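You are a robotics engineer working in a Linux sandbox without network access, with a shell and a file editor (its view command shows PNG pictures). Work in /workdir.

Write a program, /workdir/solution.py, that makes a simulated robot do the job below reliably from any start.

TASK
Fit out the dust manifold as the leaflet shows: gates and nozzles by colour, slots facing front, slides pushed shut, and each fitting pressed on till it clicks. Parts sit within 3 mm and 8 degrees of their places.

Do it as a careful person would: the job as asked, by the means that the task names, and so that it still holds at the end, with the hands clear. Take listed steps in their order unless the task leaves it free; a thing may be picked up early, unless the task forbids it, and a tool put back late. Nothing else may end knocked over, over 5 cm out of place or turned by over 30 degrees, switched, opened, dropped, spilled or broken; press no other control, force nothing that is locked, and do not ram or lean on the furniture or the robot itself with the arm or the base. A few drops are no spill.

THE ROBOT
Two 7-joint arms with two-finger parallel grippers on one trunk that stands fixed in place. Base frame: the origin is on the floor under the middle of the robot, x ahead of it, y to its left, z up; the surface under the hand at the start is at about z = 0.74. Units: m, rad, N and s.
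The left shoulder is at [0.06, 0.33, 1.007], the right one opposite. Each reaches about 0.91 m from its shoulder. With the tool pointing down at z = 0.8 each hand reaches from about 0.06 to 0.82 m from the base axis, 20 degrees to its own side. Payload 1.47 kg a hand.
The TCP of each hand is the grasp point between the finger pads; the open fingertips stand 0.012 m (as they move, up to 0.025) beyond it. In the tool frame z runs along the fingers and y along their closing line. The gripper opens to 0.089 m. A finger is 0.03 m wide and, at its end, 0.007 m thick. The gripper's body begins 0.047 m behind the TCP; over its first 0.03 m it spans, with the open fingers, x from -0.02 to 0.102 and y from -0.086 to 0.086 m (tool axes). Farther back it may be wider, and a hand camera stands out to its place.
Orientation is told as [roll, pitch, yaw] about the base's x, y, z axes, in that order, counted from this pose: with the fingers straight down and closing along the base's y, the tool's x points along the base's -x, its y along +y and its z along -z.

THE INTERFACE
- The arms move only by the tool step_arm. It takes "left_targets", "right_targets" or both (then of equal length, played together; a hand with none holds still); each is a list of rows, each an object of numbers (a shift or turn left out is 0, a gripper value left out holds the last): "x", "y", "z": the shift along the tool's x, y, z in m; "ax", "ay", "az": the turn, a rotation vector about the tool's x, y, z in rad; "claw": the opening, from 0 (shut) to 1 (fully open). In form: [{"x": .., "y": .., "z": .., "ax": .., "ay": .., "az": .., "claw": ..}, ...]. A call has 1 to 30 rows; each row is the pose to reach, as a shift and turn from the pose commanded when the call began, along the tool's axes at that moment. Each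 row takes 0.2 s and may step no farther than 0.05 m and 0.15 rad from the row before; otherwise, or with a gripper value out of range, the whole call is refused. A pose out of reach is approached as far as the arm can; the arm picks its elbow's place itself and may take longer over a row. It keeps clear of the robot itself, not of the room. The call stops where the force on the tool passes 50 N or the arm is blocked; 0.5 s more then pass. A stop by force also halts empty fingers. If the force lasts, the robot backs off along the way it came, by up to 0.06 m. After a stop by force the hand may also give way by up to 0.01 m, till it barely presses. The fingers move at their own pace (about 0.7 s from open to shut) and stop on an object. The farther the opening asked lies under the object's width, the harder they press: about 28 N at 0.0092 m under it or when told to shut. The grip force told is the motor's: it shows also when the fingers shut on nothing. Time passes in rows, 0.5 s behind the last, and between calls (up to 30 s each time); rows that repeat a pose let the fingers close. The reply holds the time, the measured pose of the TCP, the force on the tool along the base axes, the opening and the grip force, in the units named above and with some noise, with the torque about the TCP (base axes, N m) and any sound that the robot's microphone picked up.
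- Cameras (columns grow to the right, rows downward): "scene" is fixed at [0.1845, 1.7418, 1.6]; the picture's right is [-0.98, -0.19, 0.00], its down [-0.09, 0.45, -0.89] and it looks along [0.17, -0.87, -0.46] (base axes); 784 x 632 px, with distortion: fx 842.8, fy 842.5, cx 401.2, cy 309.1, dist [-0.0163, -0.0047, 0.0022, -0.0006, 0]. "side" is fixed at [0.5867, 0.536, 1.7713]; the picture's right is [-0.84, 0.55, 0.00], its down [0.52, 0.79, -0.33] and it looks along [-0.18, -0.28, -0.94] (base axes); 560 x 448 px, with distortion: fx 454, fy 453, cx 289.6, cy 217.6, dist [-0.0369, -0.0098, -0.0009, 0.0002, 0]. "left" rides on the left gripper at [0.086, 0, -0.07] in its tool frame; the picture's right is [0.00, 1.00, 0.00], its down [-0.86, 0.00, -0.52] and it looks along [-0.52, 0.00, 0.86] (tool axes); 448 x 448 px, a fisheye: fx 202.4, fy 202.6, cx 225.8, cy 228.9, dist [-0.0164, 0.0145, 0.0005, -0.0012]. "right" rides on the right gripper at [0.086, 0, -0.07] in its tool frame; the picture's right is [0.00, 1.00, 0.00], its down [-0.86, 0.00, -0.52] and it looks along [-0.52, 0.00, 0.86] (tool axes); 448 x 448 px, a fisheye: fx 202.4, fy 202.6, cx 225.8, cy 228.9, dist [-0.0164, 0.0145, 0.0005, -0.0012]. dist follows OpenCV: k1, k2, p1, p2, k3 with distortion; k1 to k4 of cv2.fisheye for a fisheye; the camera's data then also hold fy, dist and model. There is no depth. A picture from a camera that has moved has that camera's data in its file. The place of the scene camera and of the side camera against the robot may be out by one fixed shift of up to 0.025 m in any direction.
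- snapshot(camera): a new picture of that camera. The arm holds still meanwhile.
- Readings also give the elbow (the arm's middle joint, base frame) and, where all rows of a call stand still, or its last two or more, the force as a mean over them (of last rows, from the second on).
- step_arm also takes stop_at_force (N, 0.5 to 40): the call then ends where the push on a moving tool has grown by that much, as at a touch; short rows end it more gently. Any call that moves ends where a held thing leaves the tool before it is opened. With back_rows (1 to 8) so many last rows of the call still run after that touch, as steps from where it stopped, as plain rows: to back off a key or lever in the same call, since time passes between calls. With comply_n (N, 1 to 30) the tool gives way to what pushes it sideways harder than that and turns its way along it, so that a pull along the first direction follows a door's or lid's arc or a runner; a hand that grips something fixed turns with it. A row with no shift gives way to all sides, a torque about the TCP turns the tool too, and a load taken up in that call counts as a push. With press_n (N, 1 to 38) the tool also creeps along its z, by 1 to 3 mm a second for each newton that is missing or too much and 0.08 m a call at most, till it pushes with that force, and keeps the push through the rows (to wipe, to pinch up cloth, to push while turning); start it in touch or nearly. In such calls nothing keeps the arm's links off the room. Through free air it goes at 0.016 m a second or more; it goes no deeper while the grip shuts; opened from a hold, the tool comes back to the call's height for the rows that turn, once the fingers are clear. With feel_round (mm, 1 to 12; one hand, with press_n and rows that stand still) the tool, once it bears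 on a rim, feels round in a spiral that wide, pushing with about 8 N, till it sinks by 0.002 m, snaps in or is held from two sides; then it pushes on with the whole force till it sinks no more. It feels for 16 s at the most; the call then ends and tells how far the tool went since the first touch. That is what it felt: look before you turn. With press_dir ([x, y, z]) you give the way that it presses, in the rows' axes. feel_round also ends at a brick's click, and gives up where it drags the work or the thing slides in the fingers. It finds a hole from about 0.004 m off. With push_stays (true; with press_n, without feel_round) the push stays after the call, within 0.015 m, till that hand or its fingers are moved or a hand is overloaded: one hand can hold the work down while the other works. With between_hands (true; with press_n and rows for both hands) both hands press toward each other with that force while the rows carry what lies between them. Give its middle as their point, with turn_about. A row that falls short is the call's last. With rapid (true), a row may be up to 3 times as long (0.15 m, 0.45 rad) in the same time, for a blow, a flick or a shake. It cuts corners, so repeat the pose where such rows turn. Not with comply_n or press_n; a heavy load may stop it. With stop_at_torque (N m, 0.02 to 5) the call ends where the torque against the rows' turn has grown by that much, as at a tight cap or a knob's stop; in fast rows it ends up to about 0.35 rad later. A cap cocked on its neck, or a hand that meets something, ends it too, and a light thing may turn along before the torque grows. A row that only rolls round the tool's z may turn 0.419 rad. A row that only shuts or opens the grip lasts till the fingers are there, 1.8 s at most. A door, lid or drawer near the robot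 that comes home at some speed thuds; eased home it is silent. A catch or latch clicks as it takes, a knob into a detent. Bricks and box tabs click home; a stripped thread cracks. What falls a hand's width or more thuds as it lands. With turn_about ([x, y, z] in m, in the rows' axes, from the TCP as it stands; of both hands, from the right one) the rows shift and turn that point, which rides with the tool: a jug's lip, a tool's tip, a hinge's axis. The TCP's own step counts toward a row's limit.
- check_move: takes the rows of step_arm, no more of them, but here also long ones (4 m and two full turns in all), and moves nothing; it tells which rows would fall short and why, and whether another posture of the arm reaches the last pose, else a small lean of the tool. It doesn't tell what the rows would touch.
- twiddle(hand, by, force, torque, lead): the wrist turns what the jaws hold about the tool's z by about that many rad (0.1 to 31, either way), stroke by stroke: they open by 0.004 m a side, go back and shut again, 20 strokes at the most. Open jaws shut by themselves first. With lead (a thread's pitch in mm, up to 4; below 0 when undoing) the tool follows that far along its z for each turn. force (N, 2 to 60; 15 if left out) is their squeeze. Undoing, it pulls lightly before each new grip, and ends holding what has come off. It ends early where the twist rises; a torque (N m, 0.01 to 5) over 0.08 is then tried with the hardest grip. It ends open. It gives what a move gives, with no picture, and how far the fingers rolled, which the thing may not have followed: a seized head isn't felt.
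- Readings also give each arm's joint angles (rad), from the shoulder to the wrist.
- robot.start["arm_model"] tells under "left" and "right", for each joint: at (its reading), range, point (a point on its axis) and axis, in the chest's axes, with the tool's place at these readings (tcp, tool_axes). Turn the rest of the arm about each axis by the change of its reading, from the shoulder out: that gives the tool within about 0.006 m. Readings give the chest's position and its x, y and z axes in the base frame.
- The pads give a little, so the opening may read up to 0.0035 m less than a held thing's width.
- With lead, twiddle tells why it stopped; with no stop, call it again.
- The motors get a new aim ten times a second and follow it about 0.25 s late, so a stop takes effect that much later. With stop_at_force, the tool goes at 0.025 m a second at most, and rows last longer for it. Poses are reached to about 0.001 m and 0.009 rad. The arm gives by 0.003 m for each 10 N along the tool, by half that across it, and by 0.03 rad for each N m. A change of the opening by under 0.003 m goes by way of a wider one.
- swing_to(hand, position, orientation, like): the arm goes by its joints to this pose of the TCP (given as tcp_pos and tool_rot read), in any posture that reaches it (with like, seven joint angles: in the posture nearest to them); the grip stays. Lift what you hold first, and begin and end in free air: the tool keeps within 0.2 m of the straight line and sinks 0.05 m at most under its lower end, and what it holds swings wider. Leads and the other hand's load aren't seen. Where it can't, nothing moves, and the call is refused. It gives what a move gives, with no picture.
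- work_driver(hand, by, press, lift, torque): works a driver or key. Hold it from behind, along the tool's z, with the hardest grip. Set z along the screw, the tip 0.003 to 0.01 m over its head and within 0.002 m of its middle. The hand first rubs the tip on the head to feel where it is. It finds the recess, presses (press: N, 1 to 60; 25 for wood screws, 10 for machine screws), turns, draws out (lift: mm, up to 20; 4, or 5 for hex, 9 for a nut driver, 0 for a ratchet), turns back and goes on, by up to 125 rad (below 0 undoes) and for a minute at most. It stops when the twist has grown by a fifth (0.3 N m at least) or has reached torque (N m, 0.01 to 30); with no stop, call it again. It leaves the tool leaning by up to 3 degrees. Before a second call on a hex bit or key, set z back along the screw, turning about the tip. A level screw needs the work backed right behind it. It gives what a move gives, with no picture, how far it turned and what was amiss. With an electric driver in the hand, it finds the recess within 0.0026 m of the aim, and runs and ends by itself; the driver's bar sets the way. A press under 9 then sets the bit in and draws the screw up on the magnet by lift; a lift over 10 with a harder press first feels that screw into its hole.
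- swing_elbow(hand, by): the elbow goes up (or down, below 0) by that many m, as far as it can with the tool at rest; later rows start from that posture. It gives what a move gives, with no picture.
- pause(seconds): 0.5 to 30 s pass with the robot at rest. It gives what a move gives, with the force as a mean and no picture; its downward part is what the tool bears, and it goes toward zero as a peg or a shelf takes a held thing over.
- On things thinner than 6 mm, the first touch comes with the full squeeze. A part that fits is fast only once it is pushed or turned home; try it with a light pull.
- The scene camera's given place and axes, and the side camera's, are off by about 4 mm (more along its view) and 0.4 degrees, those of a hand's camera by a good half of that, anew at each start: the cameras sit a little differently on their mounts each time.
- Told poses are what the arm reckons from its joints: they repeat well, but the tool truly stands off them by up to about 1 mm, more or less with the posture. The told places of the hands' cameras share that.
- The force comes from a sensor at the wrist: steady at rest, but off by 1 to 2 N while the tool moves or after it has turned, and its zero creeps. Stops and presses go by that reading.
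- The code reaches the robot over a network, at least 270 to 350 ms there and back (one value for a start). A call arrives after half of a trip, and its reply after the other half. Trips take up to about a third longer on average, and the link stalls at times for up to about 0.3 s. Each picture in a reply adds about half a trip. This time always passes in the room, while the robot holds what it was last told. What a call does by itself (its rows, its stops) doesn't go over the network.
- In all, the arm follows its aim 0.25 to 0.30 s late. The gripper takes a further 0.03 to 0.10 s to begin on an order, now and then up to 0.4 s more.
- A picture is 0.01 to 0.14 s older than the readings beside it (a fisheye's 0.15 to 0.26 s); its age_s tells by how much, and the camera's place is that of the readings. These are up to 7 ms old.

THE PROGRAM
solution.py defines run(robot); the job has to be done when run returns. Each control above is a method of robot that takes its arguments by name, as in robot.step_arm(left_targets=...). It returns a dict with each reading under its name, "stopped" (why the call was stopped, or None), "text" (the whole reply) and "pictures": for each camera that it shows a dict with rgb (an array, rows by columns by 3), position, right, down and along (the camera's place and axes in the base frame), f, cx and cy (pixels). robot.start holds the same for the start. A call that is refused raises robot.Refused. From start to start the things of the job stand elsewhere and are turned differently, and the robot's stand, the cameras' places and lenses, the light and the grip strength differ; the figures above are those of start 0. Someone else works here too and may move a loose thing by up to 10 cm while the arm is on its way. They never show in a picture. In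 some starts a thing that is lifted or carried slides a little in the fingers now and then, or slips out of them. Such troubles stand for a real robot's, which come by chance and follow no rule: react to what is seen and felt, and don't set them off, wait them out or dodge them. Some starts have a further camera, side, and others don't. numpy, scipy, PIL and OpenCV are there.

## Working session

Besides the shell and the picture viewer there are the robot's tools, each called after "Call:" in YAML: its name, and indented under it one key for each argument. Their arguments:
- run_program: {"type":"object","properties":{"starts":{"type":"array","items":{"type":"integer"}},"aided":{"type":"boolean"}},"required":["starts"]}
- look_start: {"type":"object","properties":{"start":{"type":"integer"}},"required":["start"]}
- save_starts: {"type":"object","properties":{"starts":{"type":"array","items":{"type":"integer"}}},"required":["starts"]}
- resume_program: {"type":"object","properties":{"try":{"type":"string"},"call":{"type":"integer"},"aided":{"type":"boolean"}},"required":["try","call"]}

Start 0 reads:
t: 0.0
left_tcp_pos: [0.3482, 0.3047, 1.1176]
left_tool_rot: [0.0, 0.0, 0.0]
left_contact_force: [0.0, 0.0, 0.0]
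left_torque: [0.0, 0.0, 0.0]
left_finger_gap: 0.0888
left_grip_force: 0.0
left_joint angles: [-0.958, -0.846, 0.59, 2.126, 0.436, 1.751, 2.684]
left_elbow: [-0.0261, 0.157, 1.2342]
right_tcp_pos: [0.5424, -0.0446, 1.0234]
right_tool_rot: [0.0, 0.0, 0.0]
right_contact_force: [0.0, 0.0, 0.0]
right_torque: [0.0, 0.0, 0.0]
right_finger_gap: 0.0888
right_grip_force: 0.1
right_joint angles: [0.091, 0.325, 0.541, 1.513, -0.169, 1.351, -2.498]
right_elbow: [0.1931, -0.291, 1.2701]
chest position: [0.0001, -0.0001, 1.0072]
chest axes: [[1.0, 0.0, 0.0], [0.0, 1.0, 0.0], [0.0, 0.0, 1.0]]
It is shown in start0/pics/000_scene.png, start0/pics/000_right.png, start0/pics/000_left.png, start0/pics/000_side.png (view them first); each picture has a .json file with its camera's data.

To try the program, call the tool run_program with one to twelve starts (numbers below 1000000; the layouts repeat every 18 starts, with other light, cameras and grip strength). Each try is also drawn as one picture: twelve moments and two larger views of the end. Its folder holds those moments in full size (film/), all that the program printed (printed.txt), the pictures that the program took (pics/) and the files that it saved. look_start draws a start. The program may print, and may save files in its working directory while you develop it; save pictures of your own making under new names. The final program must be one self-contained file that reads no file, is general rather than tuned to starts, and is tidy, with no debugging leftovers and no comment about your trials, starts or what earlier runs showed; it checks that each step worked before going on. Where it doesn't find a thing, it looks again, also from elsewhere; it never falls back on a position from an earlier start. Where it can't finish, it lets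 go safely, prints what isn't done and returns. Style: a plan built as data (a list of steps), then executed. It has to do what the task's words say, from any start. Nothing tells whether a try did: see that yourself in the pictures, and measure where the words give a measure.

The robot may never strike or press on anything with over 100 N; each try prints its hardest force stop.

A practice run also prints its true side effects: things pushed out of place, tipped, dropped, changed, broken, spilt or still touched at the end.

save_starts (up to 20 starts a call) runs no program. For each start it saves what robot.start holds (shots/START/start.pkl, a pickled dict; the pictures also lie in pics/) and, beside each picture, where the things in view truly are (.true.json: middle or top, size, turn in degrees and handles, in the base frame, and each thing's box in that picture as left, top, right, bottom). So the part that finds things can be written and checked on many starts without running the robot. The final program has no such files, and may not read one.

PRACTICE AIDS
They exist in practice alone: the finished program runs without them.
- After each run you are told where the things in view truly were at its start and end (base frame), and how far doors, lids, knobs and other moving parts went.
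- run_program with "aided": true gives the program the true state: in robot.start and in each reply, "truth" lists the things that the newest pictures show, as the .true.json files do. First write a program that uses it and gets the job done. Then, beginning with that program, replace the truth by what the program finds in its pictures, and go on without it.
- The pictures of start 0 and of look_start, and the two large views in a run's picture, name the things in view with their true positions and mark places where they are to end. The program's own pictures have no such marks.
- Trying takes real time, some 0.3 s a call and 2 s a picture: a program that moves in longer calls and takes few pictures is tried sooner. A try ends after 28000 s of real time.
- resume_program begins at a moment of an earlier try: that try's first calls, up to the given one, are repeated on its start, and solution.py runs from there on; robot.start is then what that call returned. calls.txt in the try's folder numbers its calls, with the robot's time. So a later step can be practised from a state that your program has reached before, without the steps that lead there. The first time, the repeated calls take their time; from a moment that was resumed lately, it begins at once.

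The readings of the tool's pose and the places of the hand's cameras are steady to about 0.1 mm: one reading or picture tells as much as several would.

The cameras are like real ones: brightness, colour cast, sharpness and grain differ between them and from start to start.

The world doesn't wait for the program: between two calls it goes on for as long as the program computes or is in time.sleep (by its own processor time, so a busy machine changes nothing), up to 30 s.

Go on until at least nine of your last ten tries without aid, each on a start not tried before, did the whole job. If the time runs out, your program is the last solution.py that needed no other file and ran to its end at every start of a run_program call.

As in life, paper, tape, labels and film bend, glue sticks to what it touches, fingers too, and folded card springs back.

```bash
cd /workdir; ls -laR . | head -50; cat start0/pics/*.json; nproc; free -g
```

```text
.:
total 16
drwxr-xr-x  4 agent agent 4096 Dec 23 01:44 .
drwxr-xr-x 22 root  root  4096 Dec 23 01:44 ..
drwxr-xr-x  2 agent agent 4096 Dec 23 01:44 pics
drwxr-xr-x  3 agent agent 4096 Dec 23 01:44 start0

./pics:
total 8
drwxr-xr-x 2 agent agent 4096 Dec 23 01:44 .
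drwxr-xr-x 4 agent agent 4096 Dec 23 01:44 ..

./start0:
total 12
drwxr-xr-x 3 agent agent 4096 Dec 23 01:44 .
drwxr-xr-x 4 agent agent 4096 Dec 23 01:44 ..
drwxr-xr-x 2 agent agent 4096 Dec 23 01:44 pics

./start0/pics:
total 1600
drwxr-xr-x 2 agent agent   4096 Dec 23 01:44 .
drwxr-xr-x 3 agent agent   4096 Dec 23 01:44 ..
-rw-r--r-- 1 agent agent    271 Jan  1  1970 000_left.json
-rw-r--r-- 1 agent agent 321748 Jan  1  1970 000_left.png
-rw-r--r-- 1 agent agent    274 Jan  1  1970 000_right.json
-rw-r--r-- 1 agent agent 245437 Jan  1  1970 000_right.png
-rw-r--r-- 1 agent agent    274 Jan  1  1970 000_scene.json
-rw-r--r-- 1 agent agent 651488 Jan  1  1970 000_scene.png
-rw-r--r-- 1 agent agent    276 Jan  1  1970 000_side.json
-rw-r--r-- 1 agent agent 385110 Jan  1  1970 000_side.png
{"position": [0.2619, 0.3044, 1.1882], "right": [0.0004, 1.0, -0.0008], "down": [0.856, 0.0001, 0.5169], "along": [0.5169, -0.0009, -0.856], "f": 202.4, "cx": 225.8, "cy": 228.9, "fy": 202.6, "dist": [-0.0164, 0.0145, 0.0005, -0.0012], "model": "fisheye", "age_s": 0.251}{"position": [0.4573, -0.0437, 1.0934], "right": [-0.001, 1.0, -0.0007], "down": [0.8561, 0.0012, 0.5168], "along": [0.5168, -0.0001, -0.8561], "f": 202.4, "cx": 225.8, "cy": 228.9, "fy": 202.6, "dist": [-0.0164, 0.0145, 0.0005, -0.0012], "model": "fisheye", "age_s": 0.257}{"position": [0.1845, 1.7418, 1.6], "right": [-0.9814, -0.192, 0.0], "down": [-0.0874, 0.4467, -0.8904], "along": [0.171, -0.8739, -0.4551], "f": 842.8, "cx": 401.2, "cy": 309.1, "fy": 842.5, "dist": [-0.0163, -0.0047, 0.0022, -0.0006, 0], "model": "radial", "age_s": 0.044}{"position": [0.5867, 0.536, 1.7713], "right": [-0.8364, 0.5481, 0.0], "down": [0.5171, 0.789, -0.3318], "along": [-0.1819, -0.2775, -0.9434], "f": 454.0, "cx": 289.6, "cy": 217.6, "fy":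 453.0, "dist": [-0.0369, -0.0098, -0.0009, 0.0002, 0], "model": "radial", "age_s": 0.025}2
               total        used        free      shared  buff/cache   available
Mem:               3           0           3           0           0           3
Swap:              0           0           0
```

View /workdir/start0/pics/000_scene.png

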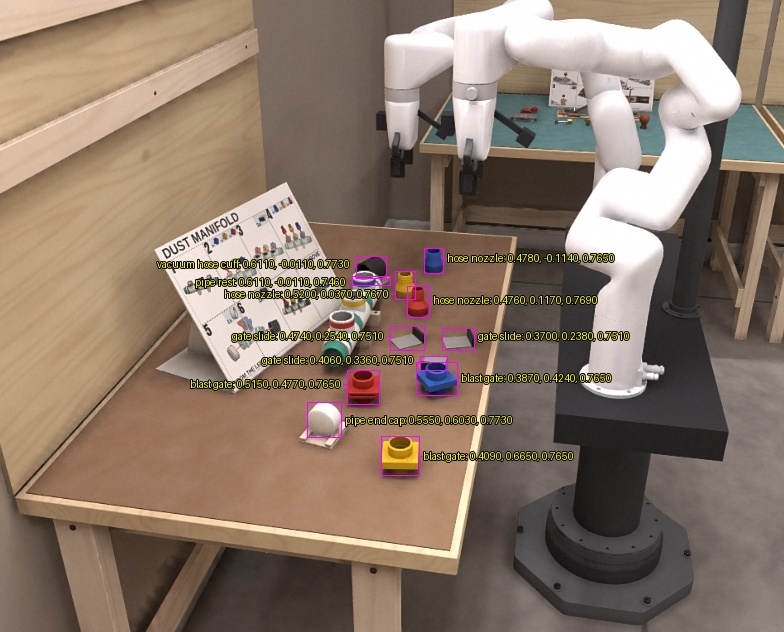

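View /workdir/start0/pics/000_right.png

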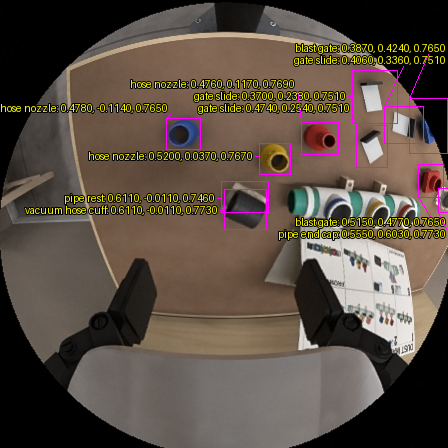

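View /workdir/start0/pics/000_left.png

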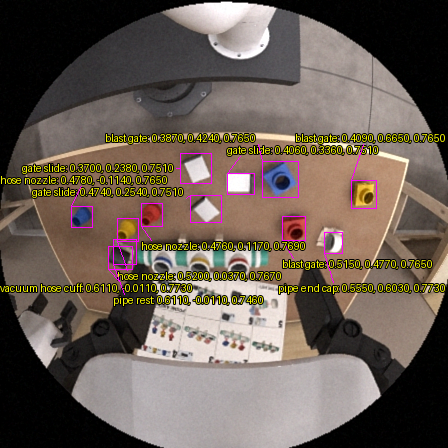

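View /workdir/start0/pics/000_side.png

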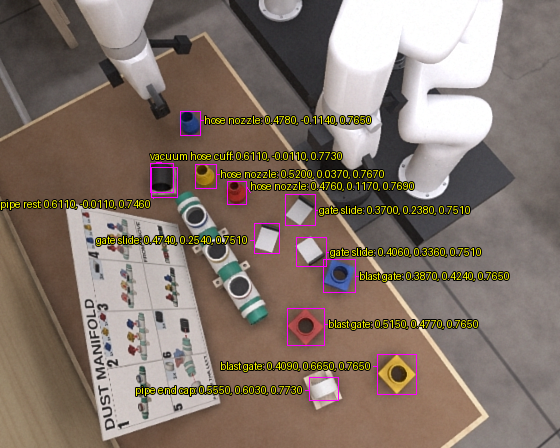

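Call:
save_starts:
  starts: [0,1,2,3,4,5,6,7,8,9,10,11,12,13,14,15,16,17]

```text
shots/0: start.pkl, pics/000_scene.true.json, pics/000_right.true.json, pics/000_left.true.json, pics/000_side.true.json
shots/1: start.pkl, pics/000_scene.true.json, pics/000_right.true.json, pics/000_left.true.json, pics/000_side.true.json
shots/2: start.pkl, pics/000_scene.true.json, pics/000_right.true.json, pics/000_left.true.json, pics/000_side.true.json
shots/3: start.pkl, pics/000_scene.true.json, pics/000_right.true.json, pics/000_left.true.json, pics/000_side.true.json
shots/4: start.pkl, pics/000_scene.true.json, pics/000_right.true.json, pics/000_left.true.json, pics/000_side.true.json
shots/5: start.pkl, pics/000_scene.true.json, pics/000_right.true.json, pics/000_left.true.json, pics/000_side.true.json
shots/6: start.pkl, pics/000_scene.true.json, pics/000_right.true.json, pics/000_left.true.json, pics/000_side.true.json
shots/7: start.pkl, pics/000_scene.true.json, pics/000_right.true.json, pics/000_left.true.json, pics/000_side.true.json
shots/8: start.pkl, pics/000_scene.true.json, pics/000_right.true.json, pics/000_left.true.json, pics/000_side.true.json
shots/9: start.pkl, pics/000_scene.true.json, pics/000_right.true.json, pics/000_left.true.json, pics/000_side.true.json
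shots/10: start.pkl, pics/000_scene.true.json, pics/000_right.true.json, pics/000_left.true.json, pics/000_side.true.json
shots/11: start.pkl, pics/000_scene.true.json, pics/000_right.true.json, pics/000_left.true.json, pics/000_side.true.json
shots/12: start.pkl, pics/000_scene.true.json, pics/000_right.true.json, pics/000_left.true.json, pics/000_side.true.json
shots/13: start.pkl, pics/000_scene.true.json, pics/000_right.true.json, pics/000_left.true.json, pics/000_side.true.json
shots/14: start.pkl, pics/000_scene.true.json, pics/000_right.true.json, pics/000_left.true.json, pics/000_side.true.json
shots/15: start.pkl, pics/000_scene.true.json, pics/000_right.true.json, pics/000_left.true.json, pics/000_side.true.json
shots/16: start.pkl, pics/000_scene.true.json, pics/000_right.true.json, pics/000_left.true.json, pics/000_side.true.json
shots/17: start.pkl, pics/000_scene.true.json, pics/000_right.true.json, pics/000_left.true.json, pics/000_side.true.json
```

```bash
cd /workdir; ls -R shots/0; cat shots/0/pics/000_side.true.json; echo; python3 -c "
import pickle
d=pickle.load(open('shots/0/start.pkl','rb'))
for k,v in d.items():
    if k=='pictures':
        for c,p in v.items(): print(c,{a:(b if a!='rgb' else b.shape) for a,b in p.items()})
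    else: print(k,repr(v))
"; python3 -V; pip list 2>/dev/null; which gcc g++ cc
```

```text
shots/0:
pics
start.pkl

shots/0/pics:
000_left.json
000_left.png
000_left.true.json
000_right.json
000_right.png
000_right.true.json
000_scene.json
000_scene.png
000_scene.true.json
000_side.json
000_side.png
000_side.true.json
{"time_s": 0.0, "things": [{"name": "gate slide", "centre": [0.406, 0.336, 0.751], "size": [0.044, 0.059, 0.022], "yaw": -180.0, "tilt": 0, "foot_top_z": [0.74, 0.762], "box": [296, 237, 326, 266]}, {"name": "gate slide", "centre": [0.37, 0.238, 0.751], "size": [0.044, 0.059, 0.022], "yaw": -70.0, "tilt": 0, "foot_top_z": [0.74, 0.762], "box": [285, 194, 315, 225]}, {"name": "gate slide", "centre": [0.474, 0.254, 0.751], "size": [0.044, 0.059, 0.022], "yaw": -51.0, "tilt": 0, "foot_top_z": [0.74, 0.762], "box": [254, 223, 279, 253]}, {"name": "blast gate", "centre": [0.515, 0.477, 0.765], "size": [0.056, 0.058, 0.05], "yaw": -169.0, "tilt": 0, "foot_top_z": [0.74, 0.79], "box": [287, 308, 324, 345]}, {"name": "hose nozzle", "centre": [0.476, 0.117, 0.769], "size": [0.048, 0.048, 0.058], "yaw": 119.0, "tilt": 0, "foot_top_z": [0.74, 0.798], "box": [227, 181, 246, 204]}, {"name": "blast gate", "centre": [0.409, 0.665, 0.765], "size": [0.056, 0.058, 0.05], "yaw": -81.0, "tilt": 0, "foot_top_z": [0.74, 0.79], "box": [377, 354, 416, 394]}, {"name": "hose nozzle", "centre": [0.52, 0.037, 0.767], "size": [0.048, 0.048, 0.054], "yaw": 10.0, "tilt": 0, "foot_top_z": [0.74, 0.794], "box": [195, 164, 216, 188]}, {"name": "blast gate", "centre": [0.387, 0.424, 0.765], "size": [0.056, 0.058, 0.05], "yaw": -55.0, "tilt": 0, "foot_top_z": [0.74, 0.79], "box": [323, 259, 355, 292]}, {"name": "hose nozzle", "centre": [0.478, -0.114, 0.765], "size": [0.048, 0.048, 0.05],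 "yaw": 133.0, "tilt": 0, "foot_top_z": [0.74, 0.79], "box": [180, 111, 200, 135]}, {"name": "pipe end cap", "centre": [0.555, 0.603, 0.773], "size": [0.054, 0.054, 0.028], "yaw": 9.0, "tilt": 90, "foot_top_z": [0.746, 0.8], "box": [309, 377, 338, 400]}, {"name": "vacuum hose cuff", "centre": [0.611, -0.011, 0.773], "size": [0.054, 0.054, 0.052], "yaw": -13.0, "tilt": 90, "foot_top_z": [0.746, 0.8], "box": [150, 163, 173, 192]}, {"name": "pipe rest", "centre": [0.611, -0.011, 0.746], "size": [0.07, 0.06, 0.012], "yaw": -118.0, "tilt": 0, "foot_top_z": [0.74, 0.752], "box": [151, 167, 177, 197]}]}
stopped None
text 't: 0.0\nleft_tcp_pos: [0.3482, 0.3047, 1.1176]\nleft_tool_rot: [0.0, 0.0, 0.0]\nleft_contact_force: [0.0, 0.0, 0.0]\nleft_torque: [0.0, 0.0, 0.0]\nleft_finger_gap: 0.0888\nleft_grip_force: 0.0\nleft_joint angles: [-0.958, -0.846, 0.59, 2.126, 0.436, 1.751, 2.684]\nleft_elbow: [-0.0261, 0.157, 1.2342]\nright_tcp_pos: [0.5424, -0.0446, 1.0234]\nright_tool_rot: [0.0, 0.0, 0.0]\nright_contact_force: [0.0, 0.0, 0.0]\nright_torque: [0.0, 0.0, 0.0]\nright_finger_gap: 0.0888\nright_grip_force: 0.1\nright_joint angles: [0.091, 0.325, 0.541, 1.513, -0.169, 1.351, -2.498]\nright_elbow: [0.1931, -0.291, 1.2701]\nchest position: [0.0001, -0.0001, 1.0072]\nchest axes: [[1.0, 0.0, 0.0], [0.0, 1.0, 0.0], [0.0, 0.0, 1.0]]'
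t 0.0
left_tcp_pos [0.3482, 0.3047, 1.1176]
left_tool_rot [0.0, 0.0, 0.0]
left_contact_force [0.0, 0.0, 0.0]
left_torque [0.0, 0.0, 0.0]
left_finger_gap 0.0888
left_grip_force 0.0
left_joint angles [-0.958, -0.846, 0.59, 2.126, 0.436, 1.751, 2.684]
left_elbow [-0.0261, 0.157, 1.2342]
right_tcp_pos [0.5424, -0.0446, 1.0234]
right_tool_rot [0.0, 0.0, 0.0]
right_contact_force [0.0, 0.0, 0.0]
right_torque [0.0, 0.0, 0.0]
right_finger_gap 0.0888
right_grip_force 0.1
right_joint angles [0.091, 0.325, 0.541, 1.513, -0.169, 1.351, -2.498]
right_elbow [0.1931, -0.291, 1.2701]
chest position [0.0001, -0.0001, 1.0072]
chest axes [[1.0, 0.0, 0.0], [0.0, 1.0, 0.0], [0.0, 0.0, 1.0]]
scene {'position': array([0.1845, 1.7418, 1.6   ]), 'right': array([-0.9814, -0.192 ,  0.    ]), 'down': array([-0.0874,  0.4467, -0.8904]), 'along': array([ 0.171 , -0.8739, -0.4551]), 'f': 842.8, 'cx': 401.2, 'cy': 309.1, 'fy': 842.5, 'dist': array([-0.0163, -0.0047,  0.0022, -0.0006,  0.    ]), 'model': 'radial', 'age_s': 0.044, 'rgb': (632, 784, 3)}
right {'position': array([ 0.4573, -0.0437,  1.0934]), 'right': array([-1.e-03,  1.e+00, -7.e-04]), 'down': array([0.8561, 0.0012, 0.5168]), 'along': array([ 5.168e-01, -1.000e-04, -8.561e-01]), 'f': 202.4, 'cx': 225.8, 'cy': 228.9, 'fy': 202.6, 'dist': array([-0.0164,  0.0145,  0.0005, -0.0012]), 'model': 'fisheye', 'age_s': 0.257, 'rgb': (448, 448, 3)}
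left {'position': array([0.2619, 0.3044, 1.1882]), 'right': array([ 4.e-04,  1.e+00, -8.e-04]), 'down': array([8.560e-01, 1.000e-04, 5.169e-01]), 'along': array([ 0.5169, -0.0009, -0.856 ]), 'f': 202.4, 'cx': 225.8, 'cy': 228.9, 'fy': 202.6, 'dist': array([-0.0164,  0.0145,  0.0005, -0.0012]), 'model': 'fisheye', 'age_s': 0.251, 'rgb': (448, 448, 3)}
side {'position': array([0.5867, 0.536 , 1.7713]), 'right': array([-0.8364,  0.5481,  0.    ]), 'down': array([ 0.5171,  0.789 , -0.3318]), 'along': array([-0.1819, -0.2775, -0.9434]), 'f': 454.0, 'cx': 289.6, 'cy': 217.6, 'fy': 453.0, 'dist': array([-0.0369, -0.0098, -0.0009,  0.0002,  0.    ]), 'model': 'radial', 'age_s': 0.025, 'rgb': (448, 560, 3)}
arm_model {'left': {'at': [-0.95766, -0.84614, 0.5894, 2.12616, 0.43668, 1.75057, 2.68397], 'range': [[-3.05433, 3.05433], [-2.02458, 2.05949], [-3.05433, 3.05433], [-0.05236, 3.15905], [-3.05433, 3.05433], [-1.65806, 3.10669], [-3.05433, 3.05433]], 'point': [[0.06, 0.33, 0.0], [0.06, 0.33, 0.0], [-0.0662, 0.1506, 0.1942], [-0.0257, 0.1574, 0.2269], [0.2798, 0.2711, 0.3574], [0.2798, 0.2711, 0.3574], [0.3481, 0.3047, 0.2605]], 'axis': [[0.0, 0.0, -1.0], [-0.8179, 0.5754, 0.0], [0.4308, 0.6124, -0.6628], [-0.4678, 0.7797, 0.4162], [-0.8829, -0.434, -0.1794], [-0.4412, 0.8974, 0.0003], [-0.0004, -0.0005, 1.0]], 'slides': [False, False, False, False, False, False, False], 'tcp': [0.3481, 0.3047, 0.1107], 'tool_axes': [[-1.0, 0.0008, -0.0004], [0.0008, 1.0, 0.0005], [0.0004, 0.0005, -1.0]]}, 'right': {'at': [0.09041, 0.32498, 0.54053, 1.51303, -0.16895, 1.35001, -2.49722], 'range': [[-3.05433, 3.05433], [-2.02458, 2.05949], [-3.05433, 3.05433], [-0.05236, 3.15905], [-3.05433, 3.05433], [-1.65806, 3.10669], [-3.05433, 3.05433]], 'point': [[0.06, -0.33, 0.0], [0.06, -0.33, 0.0], [0.1532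, -0.3216, 0.2777], [0.1932, -0.2908, 0.2633], [0.4815, -0.0903, 0.263], [0.4815, -0.0903, 0.263], [0.5422, -0.0445, 0.1661]], 'axis': [[0.0, 0.0, 1.0], [-0.0903, 0.9959, 0.0], [0.318, 0.0288, 0.9477], [-0.5632, 0.8099, 0.1643], [0.7798, 0.5866, -0.2185], [-0.6011, 0.7992, 0.0002], [0.0003, 0.0005, -1.0]], 'slides': [False, False, False, False, False, False, False], 'tcp': [0.5423, -0.0445, 0.0163], 'tool_axes': [[-1.0, -0.0005, -0.0003], [-0.0005, 1.0, 0.0005], [0.0003, 0.0005, -1.0]]}}
Python 3.13.15which: no gcc in (/usr/local/sbin:/usr/local/bin:/usr/sbin:/usr/bin:/sbin:/bin)
which: no g++ in (/usr/local/sbin:/usr/local/bin:/usr/sbin:/usr/bin:/sbin:/bin)
which: no cc in (/usr/local/sbin:/usr/local/bin:/usr/sbin:/usr/bin:/sbin:/bin)
```

```bash
cd /workdir; python3 -c "
import numpy,scipy,cv2,PIL;print(numpy.__version__,scipy.__version__,cv2.__version__,PIL.__version__)
try:
  import matplotlib; print('mpl')
except Exception as e: print(e)
"
mkdir -p v; python3 -c "
import cv2,numpy as np,json,pickle
for k in range(3):
    ims=[cv2.resize(cv2.imread(f'shots/{i}/pics/000_side.png'),(560,448)) for i in range(6*k,6*k+6)]
    cv2.imwrite(f'v/side{k}.png',np.vstack([np.hstack(ims[:3]),np.hstack(ims[3:])]))
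    ims=[cv2.resize(cv2.imread(f'shots/{i}/pics/000_scene.png'),(660,532)) for i in range(6*k,6*k+6)]
    cv2.imwrite(f'v/scene{k}.png',np.vstack([np.hstack(ims[:3]),np.hstack(ims[3:])]))
for i in range(18):
    d=pickle.load(open(f'shots/{i}/start.pkl','rb'))
    print(i,d['left_tcp_pos'],d['right_tcp_pos'],d['left_tool_rot'],d['chest position'],list(d['pictures']))
    seen={}
    for c in d['pictures']:
        for t in json.load(open(f'shots/{i}/pics/000_{c}.true.json'))['things']:
            seen[(t['name'],tuple(t['centre']))]=t
    if i<6:
      for k in sorted(seen):
        t=seen[k];print('   ',{a:b for a,b in t.items() if a!='box'})
"
```

```text
2.3.5 1.16.1 4.12.0 12.3.0
No module named 'matplotlib'
0 [0.3482, 0.3047, 1.1176] [0.5424, -0.0446, 1.0234] [0.0, 0.0, 0.0] [0.0001, -0.0001, 1.0072] ['scene', 'right', 'left', 'side']
    {'name': 'blast gate', 'centre': [0.387, 0.424, 0.765], 'size': [0.056, 0.058, 0.05], 'yaw': -55.0, 'tilt': 0, 'foot_top_z': [0.74, 0.79]}
    {'name': 'blast gate', 'centre': [0.409, 0.665, 0.765], 'size': [0.056, 0.058, 0.05], 'yaw': -81.0, 'tilt': 0, 'foot_top_z': [0.74, 0.79]}
    {'name': 'blast gate', 'centre': [0.515, 0.477, 0.765], 'size': [0.056, 0.058, 0.05], 'yaw': -169.0, 'tilt': 0, 'foot_top_z': [0.74, 0.79]}
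    {'name': 'gate slide', 'centre': [0.37, 0.238, 0.751], 'size': [0.044, 0.059, 0.022], 'yaw': -70.0, 'tilt': 0, 'foot_top_z': [0.74, 0.762]}
    {'name': 'gate slide', 'centre': [0.406, 0.336, 0.751], 'size': [0.044, 0.059, 0.022], 'yaw': -180.0, 'tilt': 0, 'foot_top_z': [0.74, 0.762]}
    {'name': 'gate slide', 'centre': [0.474, 0.254, 0.751], 'size': [0.044, 0.059, 0.022], 'yaw': -51.0, 'tilt': 0, 'foot_top_z': [0.74, 0.762]}
    {'name': 'hose nozzle', 'centre': [0.476, 0.117, 0.769], 'size': [0.048, 0.048, 0.058], 'yaw': 119.0, 'tilt': 0, 'foot_top_z': [0.74, 0.798]}
    {'name': 'hose nozzle', 'centre': [0.478, -0.114, 0.765], 'size': [0.048, 0.048, 0.05], 'yaw': 133.0, 'tilt': 0, 'foot_top_z': [0.74, 0.79]}
    {'name': 'hose nozzle', 'centre': [0.52, 0.037, 0.767], 'size': [0.048, 0.048, 0.054], 'yaw': 10.0, 'tilt': 0, 'foot_top_z': [0.74, 0.794]}
    {'name': 'pipe end cap', 'centre': [0.555, 0.603, 0.773], 'size': [0.054, 0.054, 0.028], 'yaw': 9.0, 'tilt': 90, 'foot_top_z': [0.746, 0.8]}
    {'name': 'pipe rest', 'centre': [0.611, -0.011, 0.746], 'size': [0.07, 0.06, 0.012], 'yaw': -118.0, 'tilt': 0, 'foot_top_z': [0.74, 0.752]}
    {'name': 'vacuum hose cuff', 'centre': [0.611, -0.011, 0.773], 'size': [0.054, 0.054, 0.052], 'yaw': -13.0, 'tilt': 90, 'foot_top_z': [0.746, 0.8]}
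1 [0.4078, 0.2175, 1.0449] [0.3673, -0.1351, 1.0742] [-0.002, 0.0, 0.002] [0.0001, -0.0, 1.007] ['scene', 'right', 'left', 'side']
    {'name': 'blast gate', 'centre': [0.337, 0.516, 0.765], 'size': [0.056, 0.058, 0.05], 'yaw': -108.0, 'tilt': 0, 'foot_top_z': [0.74, 0.79]}
    {'name': 'blast gate', 'centre': [0.415, 0.38, 0.765], 'size': [0.056, 0.058, 0.05], 'yaw': 0.0, 'tilt': 0, 'foot_top_z': [0.74, 0.79]}
    {'name': 'blast gate', 'centre': [0.496, 0.381, 0.765], 'size': [0.056, 0.058, 0.05], 'yaw': -14.0, 'tilt': 0, 'foot_top_z': [0.74, 0.79]}
    {'name': 'gate slide', 'centre': [0.341, 0.246, 0.751], 'size': [0.044, 0.059, 0.022], 'yaw': -59.0, 'tilt': 0, 'foot_top_z': [0.74, 0.762]}
    {'name': 'gate slide', 'centre': [0.357, 0.143, 0.751], 'size': [0.044, 0.059, 0.022], 'yaw': -113.0, 'tilt': 0, 'foot_top_z': [0.74, 0.762]}
    {'name': 'gate slide', 'centre': [0.482, 0.256, 0.751], 'size': [0.044, 0.059, 0.022], 'yaw': -117.0, 'tilt': 0, 'foot_top_z': [0.74, 0.762]}
    {'name': 'hose nozzle', 'centre': [0.346, 0.04, 0.767], 'size': [0.048, 0.048, 0.054], 'yaw': -116.0, 'tilt': 0, 'foot_top_z': [0.74, 0.794]}
    {'name': 'hose nozzle', 'centre': [0.363, -0.153, 0.769], 'size': [0.048, 0.048, 0.058], 'yaw': -68.0, 'tilt': 0, 'foot_top_z': [0.74, 0.798]}
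    {'name': 'hose nozzle', 'centre': [0.449, -0.093, 0.765], 'size': [0.048, 0.048, 0.05], 'yaw': 143.0, 'tilt': 0, 'foot_top_z': [0.74, 0.79]}
    {'name': 'leaflet', 'centre': [0.786, 0.217, 0.873], 'size': [0.42, 0.193, 0.265], 'yaw': -94.0, 'tilt': 0, 'foot_top_z': [0.74, 1.005]}
    {'name': 'pipe end cap', 'centre': [0.478, 0.503, 0.773], 'size': [0.054, 0.054, 0.028], 'yaw': 13.0, 'tilt': 90, 'foot_top_z': [0.746, 0.8]}
    {'name': 'pipe rest', 'centre': [0.478, 0.503, 0.746], 'size': [0.07, 0.06, 0.012], 'yaw': -97.0, 'tilt': 0, 'foot_top_z': [0.74, 0.752]}
    {'name': 'pipe rest', 'centre': [0.524, -0.206, 0.746], 'size': [0.07, 0.06, 0.012], 'yaw': -76.0, 'tilt': 0, 'foot_top_z': [0.74, 0.752]}
    {'name': 'vacuum hose cuff', 'centre': [0.524, -0.206, 0.773], 'size': [0.054, 0.054, 0.052], 'yaw': 28.0, 'tilt': 90, 'foot_top_z': [0.746, 0.8]}
2 [0.3569, 0.16, 1.1059] [0.4079, -0.2191, 1.0685] [0.0, 0.002, -0.002] [0.0, -0.0001, 1.0069] ['scene', 'right', 'left', 'side']
    {'name': 'blast gate', 'centre': [0.47, 0.331, 0.765], 'size': [0.056, 0.058, 0.05], 'yaw': -103.0, 'tilt': 0, 'foot_top_z': [0.74, 0.79]}
    {'name': 'blast gate', 'centre': [0.59, 0.392, 0.765], 'size': [0.056, 0.058, 0.05], 'yaw': -79.0, 'tilt': 0, 'foot_top_z': [0.74, 0.79]}
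    {'name': 'blast gate', 'centre': [0.591, 0.301, 0.765], 'size': [0.056, 0.058, 0.05], 'yaw': -59.0, 'tilt': 0, 'foot_top_z': [0.74, 0.79]}
    {'name': 'gate slide', 'centre': [0.528, 0.06, 0.751], 'size': [0.044, 0.059, 0.022], 'yaw': 94.0, 'tilt': 0, 'foot_top_z': [0.74, 0.762]}
    {'name': 'gate slide', 'centre': [0.566, 0.188, 0.751], 'size': [0.044, 0.059, 0.022], 'yaw': -68.0, 'tilt': 0, 'foot_top_z': [0.74, 0.762]}
    {'name': 'gate slide', 'centre': [0.61, 0.036, 0.751], 'size': [0.044, 0.059, 0.022], 'yaw': 9.0, 'tilt': 0, 'foot_top_z': [0.74, 0.762]}
    {'name': 'hose nozzle', 'centre': [0.454, -0.023, 0.767], 'size': [0.048, 0.048, 0.054], 'yaw': -62.0, 'tilt': 0, 'foot_top_z': [0.74, 0.794]}
    {'name': 'hose nozzle', 'centre': [0.587, -0.139, 0.769], 'size': [0.048, 0.048, 0.058], 'yaw': -120.0, 'tilt': 0, 'foot_top_z': [0.74, 0.798]}
    {'name': 'hose nozzle', 'centre': [0.629, -0.231, 0.765], 'size': [0.048, 0.048, 0.05], 'yaw': 130.0, 'tilt': 0, 'foot_top_z': [0.74, 0.79]}
    {'name': 'pipe end cap', 'centre': [0.664, 0.536, 0.773], 'size': [0.054, 0.054, 0.028], 'yaw': 32.0, 'tilt': 90, 'foot_top_z': [0.746, 0.8]}
    {'name': 'pipe rest', 'centre': [0.69, -0.13, 0.746], 'size': [0.07, 0.06, 0.012], 'yaw': -78.0, 'tilt': 0, 'foot_top_z': [0.74, 0.752]}
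    {'name': 'vacuum hose cuff', 'centre': [0.689, -0.13, 0.773], 'size': [0.054, 0.054, 0.052], 'yaw': 26.0, 'tilt': 90, 'foot_top_z': [0.746, 0.8]}
3 [0.4841, 0.0886, 1.0484] [0.4484, -0.3575, 1.021] [0.0, 0.0, 0.0] [-0.0002, 0.0001, 1.007] ['scene', 'right', 'left', 'side']
    {'name': 'blast gate', 'centre': [0.484, 0.304, 0.765], 'size': [0.056, 0.058, 0.05], 'yaw': -146.0, 'tilt': 0, 'foot_top_z': [0.74, 0.79]}
    {'name': 'blast gate', 'centre': [0.57, 0.449, 0.765], 'size': [0.056, 0.058, 0.05], 'yaw': -96.0, 'tilt': 0, 'foot_top_z': [0.74, 0.79]}
    {'name': 'blast gate', 'centre': [0.597, 0.259, 0.765], 'size': [0.056, 0.058, 0.05], 'yaw': 150.0, 'tilt': 0, 'foot_top_z': [0.74, 0.79]}
    {'name': 'gate slide', 'centre': [0.485, 0.058, 0.751], 'size': [0.044, 0.059, 0.022], 'yaw': 167.0, 'tilt': 0, 'foot_top_z': [0.74, 0.762]}
    {'name': 'gate slide', 'centre': [0.553, 0.145, 0.751], 'size': [0.044, 0.059, 0.022], 'yaw': 21.0, 'tilt': 0, 'foot_top_z': [0.74, 0.762]}
    {'name': 'gate slide', 'centre': [0.602, 0.004, 0.751], 'size': [0.044, 0.059, 0.022], 'yaw': 131.0, 'tilt': 0, 'foot_top_z': [0.74, 0.762]}
    {'name': 'hose nozzle', 'centre': [0.472, -0.263, 0.769], 'size': [0.048, 0.048, 0.058], 'yaw': -70.0, 'tilt': 0, 'foot_top_z': [0.74, 0.798]}
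    {'name': 'hose nozzle', 'centre': [0.476, -0.135, 0.767], 'size': [0.048, 0.048, 0.054], 'yaw': -128.0, 'tilt': 0, 'foot_top_z': [0.74, 0.794]}
    {'name': 'hose nozzle', 'centre': [0.608, -0.329, 0.765], 'size': [0.048, 0.048, 0.05], 'yaw': 70.0, 'tilt': 0, 'foot_top_z': [0.74, 0.79]}
    {'name': 'pipe end cap', 'centre': [0.712, 0.393, 0.773], 'size': [0.054, 0.054, 0.028], 'yaw': -8.0, 'tilt': 90, 'foot_top_z': [0.746, 0.8]}
    {'name': 'pipe rest', 'centre': [0.59, -0.224, 0.746], 'size': [0.07, 0.06, 0.012], 'yaw': -58.0, 'tilt': 0, 'foot_top_z': [0.74, 0.752]}
    {'name': 'vacuum hose cuff', 'centre': [0.59, -0.224, 0.773], 'size': [0.054, 0.054, 0.052], 'yaw': 46.0, 'tilt': 90, 'foot_top_z': [0.746, 0.8]}
4 [0.3814, 0.0903, 1.1073] [0.3262, -0.2165, 1.1259] [0.0, -0.001, -0.002] [0.0001, -0.0, 1.0069] ['scene', 'right', 'left', 'side']
    {'name': 'blast gate', 'centre': [0.53, 0.292, 0.765], 'size': [0.056, 0.058, 0.05], 'yaw': -87.0, 'tilt': 0, 'foot_top_z': [0.74, 0.79]}
    {'name': 'blast gate', 'centre': [0.598, 0.443, 0.765], 'size': [0.056, 0.058, 0.05], 'yaw': -128.0, 'tilt': 0, 'foot_top_z': [0.74, 0.79]}
    {'name': 'blast gate', 'centre': [0.629, 0.236, 0.765], 'size': [0.056, 0.058, 0.05], 'yaw': -65.0, 'tilt': 0, 'foot_top_z': [0.74, 0.79]}
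    {'name': 'gate slide', 'centre': [0.555, -0.061, 0.751], 'size': [0.044, 0.059, 0.022], 'yaw': -153.0, 'tilt': 0, 'foot_top_z': [0.74, 0.762]}
    {'name': 'gate slide', 'centre': [0.562, 0.105, 0.751], 'size': [0.044, 0.059, 0.022], 'yaw': 47.0, 'tilt': 0, 'foot_top_z': [0.74, 0.762]}
    {'name': 'gate slide', 'centre': [0.659, 0.099, 0.751], 'size': [0.044, 0.059, 0.022], 'yaw': -22.0, 'tilt': 0, 'foot_top_z': [0.74, 0.762]}
    {'name': 'hose nozzle', 'centre': [0.535, -0.368, 0.765], 'size': [0.048, 0.048, 0.05], 'yaw': 175.0, 'tilt': 0, 'foot_top_z': [0.74, 0.79]}
    {'name': 'hose nozzle', 'centre': [0.616, -0.159, 0.769], 'size': [0.048, 0.048, 0.058], 'yaw': -97.0, 'tilt': 0, 'foot_top_z': [0.74, 0.798]}
    {'name': 'hose nozzle', 'centre': [0.644, -0.075, 0.767], 'size': [0.048, 0.048, 0.054], 'yaw': -56.0, 'tilt': 0, 'foot_top_z': [0.74, 0.794]}
    {'name': 'pipe end cap', 'centre': [0.753, 0.367, 0.773], 'size': [0.054, 0.054, 0.028], 'yaw': 37.0, 'tilt': 90, 'foot_top_z': [0.746, 0.8]}
    {'name': 'vacuum hose cuff', 'centre': [0.707, -0.273, 0.773], 'size': [0.054, 0.054, 0.052], 'yaw': 47.0, 'tilt': 90, 'foot_top_z': [0.746, 0.8]}
5 [0.3711, 0.125, 1.1254] [0.4262, -0.1811, 1.0736] [0.0, 0.0, 0.0] [0.0002, -0.0001, 1.0068] ['scene', 'right', 'left', 'side']
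    {'name': 'blast gate', 'centre': [0.362, 0.523, 0.765], 'size': [0.056, 0.058, 0.05], 'yaw': -29.0, 'tilt': 0, 'foot_top_z': [0.74, 0.79]}
    {'name': 'blast gate', 'centre': [0.405, 0.373, 0.765], 'size': [0.056, 0.058, 0.05], 'yaw': -87.0, 'tilt': 0, 'foot_top_z': [0.74, 0.79]}
    {'name': 'blast gate', 'centre': [0.491, 0.338, 0.765], 'size': [0.056, 0.058, 0.05], 'yaw': -120.0, 'tilt': 0, 'foot_top_z': [0.74, 0.79]}
    {'name': 'gate slide', 'centre': [0.384, 0.269, 0.751], 'size': [0.044, 0.059, 0.022], 'yaw': -62.0, 'tilt': 0, 'foot_top_z': [0.74, 0.762]}
    {'name': 'gate slide', 'centre': [0.43, 0.174, 0.751], 'size': [0.044, 0.059, 0.022], 'yaw': -74.0, 'tilt': 0, 'foot_top_z': [0.74, 0.762]}
    {'name': 'gate slide', 'centre': [0.513, 0.013, 0.751], 'size': [0.044, 0.059, 0.022], 'yaw': -153.0, 'tilt': 0, 'foot_top_z': [0.74, 0.762]}
    {'name': 'hose nozzle', 'centre': [0.379, -0.022, 0.767], 'size': [0.048, 0.048, 0.054], 'yaw': 26.0, 'tilt': 0, 'foot_top_z': [0.74, 0.794]}
    {'name': 'hose nozzle', 'centre': [0.382, -0.143, 0.769], 'size': [0.048, 0.048, 0.058], 'yaw': -112.0, 'tilt': 0, 'foot_top_z': [0.74, 0.798]}
    {'name': 'hose nozzle', 'centre': [0.518, -0.155, 0.765], 'size': [0.048, 0.048, 0.05], 'yaw': 173.0, 'tilt': 0, 'foot_top_z': [0.74, 0.79]}
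    {'name': 'pipe end cap', 'centre': [0.543, 0.488, 0.773], 'size': [0.054, 0.054, 0.028], 'yaw': 10.0, 'tilt': 90, 'foot_top_z': [0.746, 0.8]}
    {'name': 'pipe rest', 'centre': [0.509, -0.252, 0.746], 'size': [0.07, 0.06, 0.012], 'yaw': -95.0, 'tilt': 0, 'foot_top_z': [0.74, 0.752]}
    {'name': 'vacuum hose cuff', 'centre': [0.509, -0.252, 0.773], 'size': [0.054, 0.054, 0.052], 'yaw': 9.0, 'tilt': 90, 'foot_top_z': [0.746, 0.8]}
6 [0.5124, 0.1007, 1.0296] [0.4071, -0.2205, 1.1009] [0.0, 0.0, 0.002] [-0.0002, -0.0, 1.0071] ['scene', 'right', 'left', 'side']
7 [0.3692, 0.1306, 1.0802] [0.4401, -0.143, 1.0624] [-0.002, -0.002, 0.0] [-0.0001, 0.0, 1.007] ['scene', 'right', 'left', 'side']
8 [0.4087, 0.217, 1.0516] [0.3705, -0.1273, 1.1004] [0.0, 0.0, 0.001] [-0.0001, 0.0, 1.007] ['scene', 'right', 'left', 'side']
9 [0.4199, 0.1955, 1.0196] [0.4436, -0.1316, 1.0294] [0.0, -0.002, 0.0] [-0.0001, -0.0, 1.0069] ['scene', 'right', 'left', 'side']
10 [0.4209, 0.1932, 1.0632] [0.4026, -0.2279, 1.0377] [0.0, 0.0, 0.0] [0.0, -0.0, 1.0068] ['scene', 'right', 'left', 'side']
11 [0.4134, 0.2084, 1.0865] [0.3682, -0.133, 1.0739] [0.0, -0.002, 0.002] [-0.0, 0.0001, 1.007] ['scene', 'right', 'left', 'side']
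12 [0.3737, 0.1178, 1.0715] [0.3503, -0.1751, 1.1136] [0.0, 0.0, 0.001] [-0.0001, 0.0, 1.0071] ['scene', 'right', 'left', 'side']
13 [0.4915, 0.3163, 1.0428] [0.4292, -0.1755, 1.0562] [0.0, 0.0, 0.0] [0.0002, -0.0001, 1.0069] ['scene', 'right', 'left', 'side']
14 [0.4147, 0.206, 1.0853] [0.3687, -0.1303, 1.1041] [0.002, 0.0, 0.002] [-0.0001, 0.0, 1.007] ['scene', 'right', 'left', 'side']
15 [0.4133, 0.3203, 1.0921] [0.3723, -0.122, 1.1145] [0.0, 0.0, 0.002] [-0.0, 0.0, 1.007] ['scene', 'right', 'left', 'side']
16 [0.3834, 0.0777, 1.0991] [0.336, -0.2009, 1.1192] [-0.002, 0.0, 0.0] [-0.0, 0.0002, 1.0069] ['scene', 'right', 'left', 'side']
17 [0.3309, 0.2094, 1.126] [0.3789, -0.0994, 1.0748] [0.0, 0.0, 0.002] [0.0001, 0.0001, 1.0071] ['scene', 'right', 'left', 'side']
```

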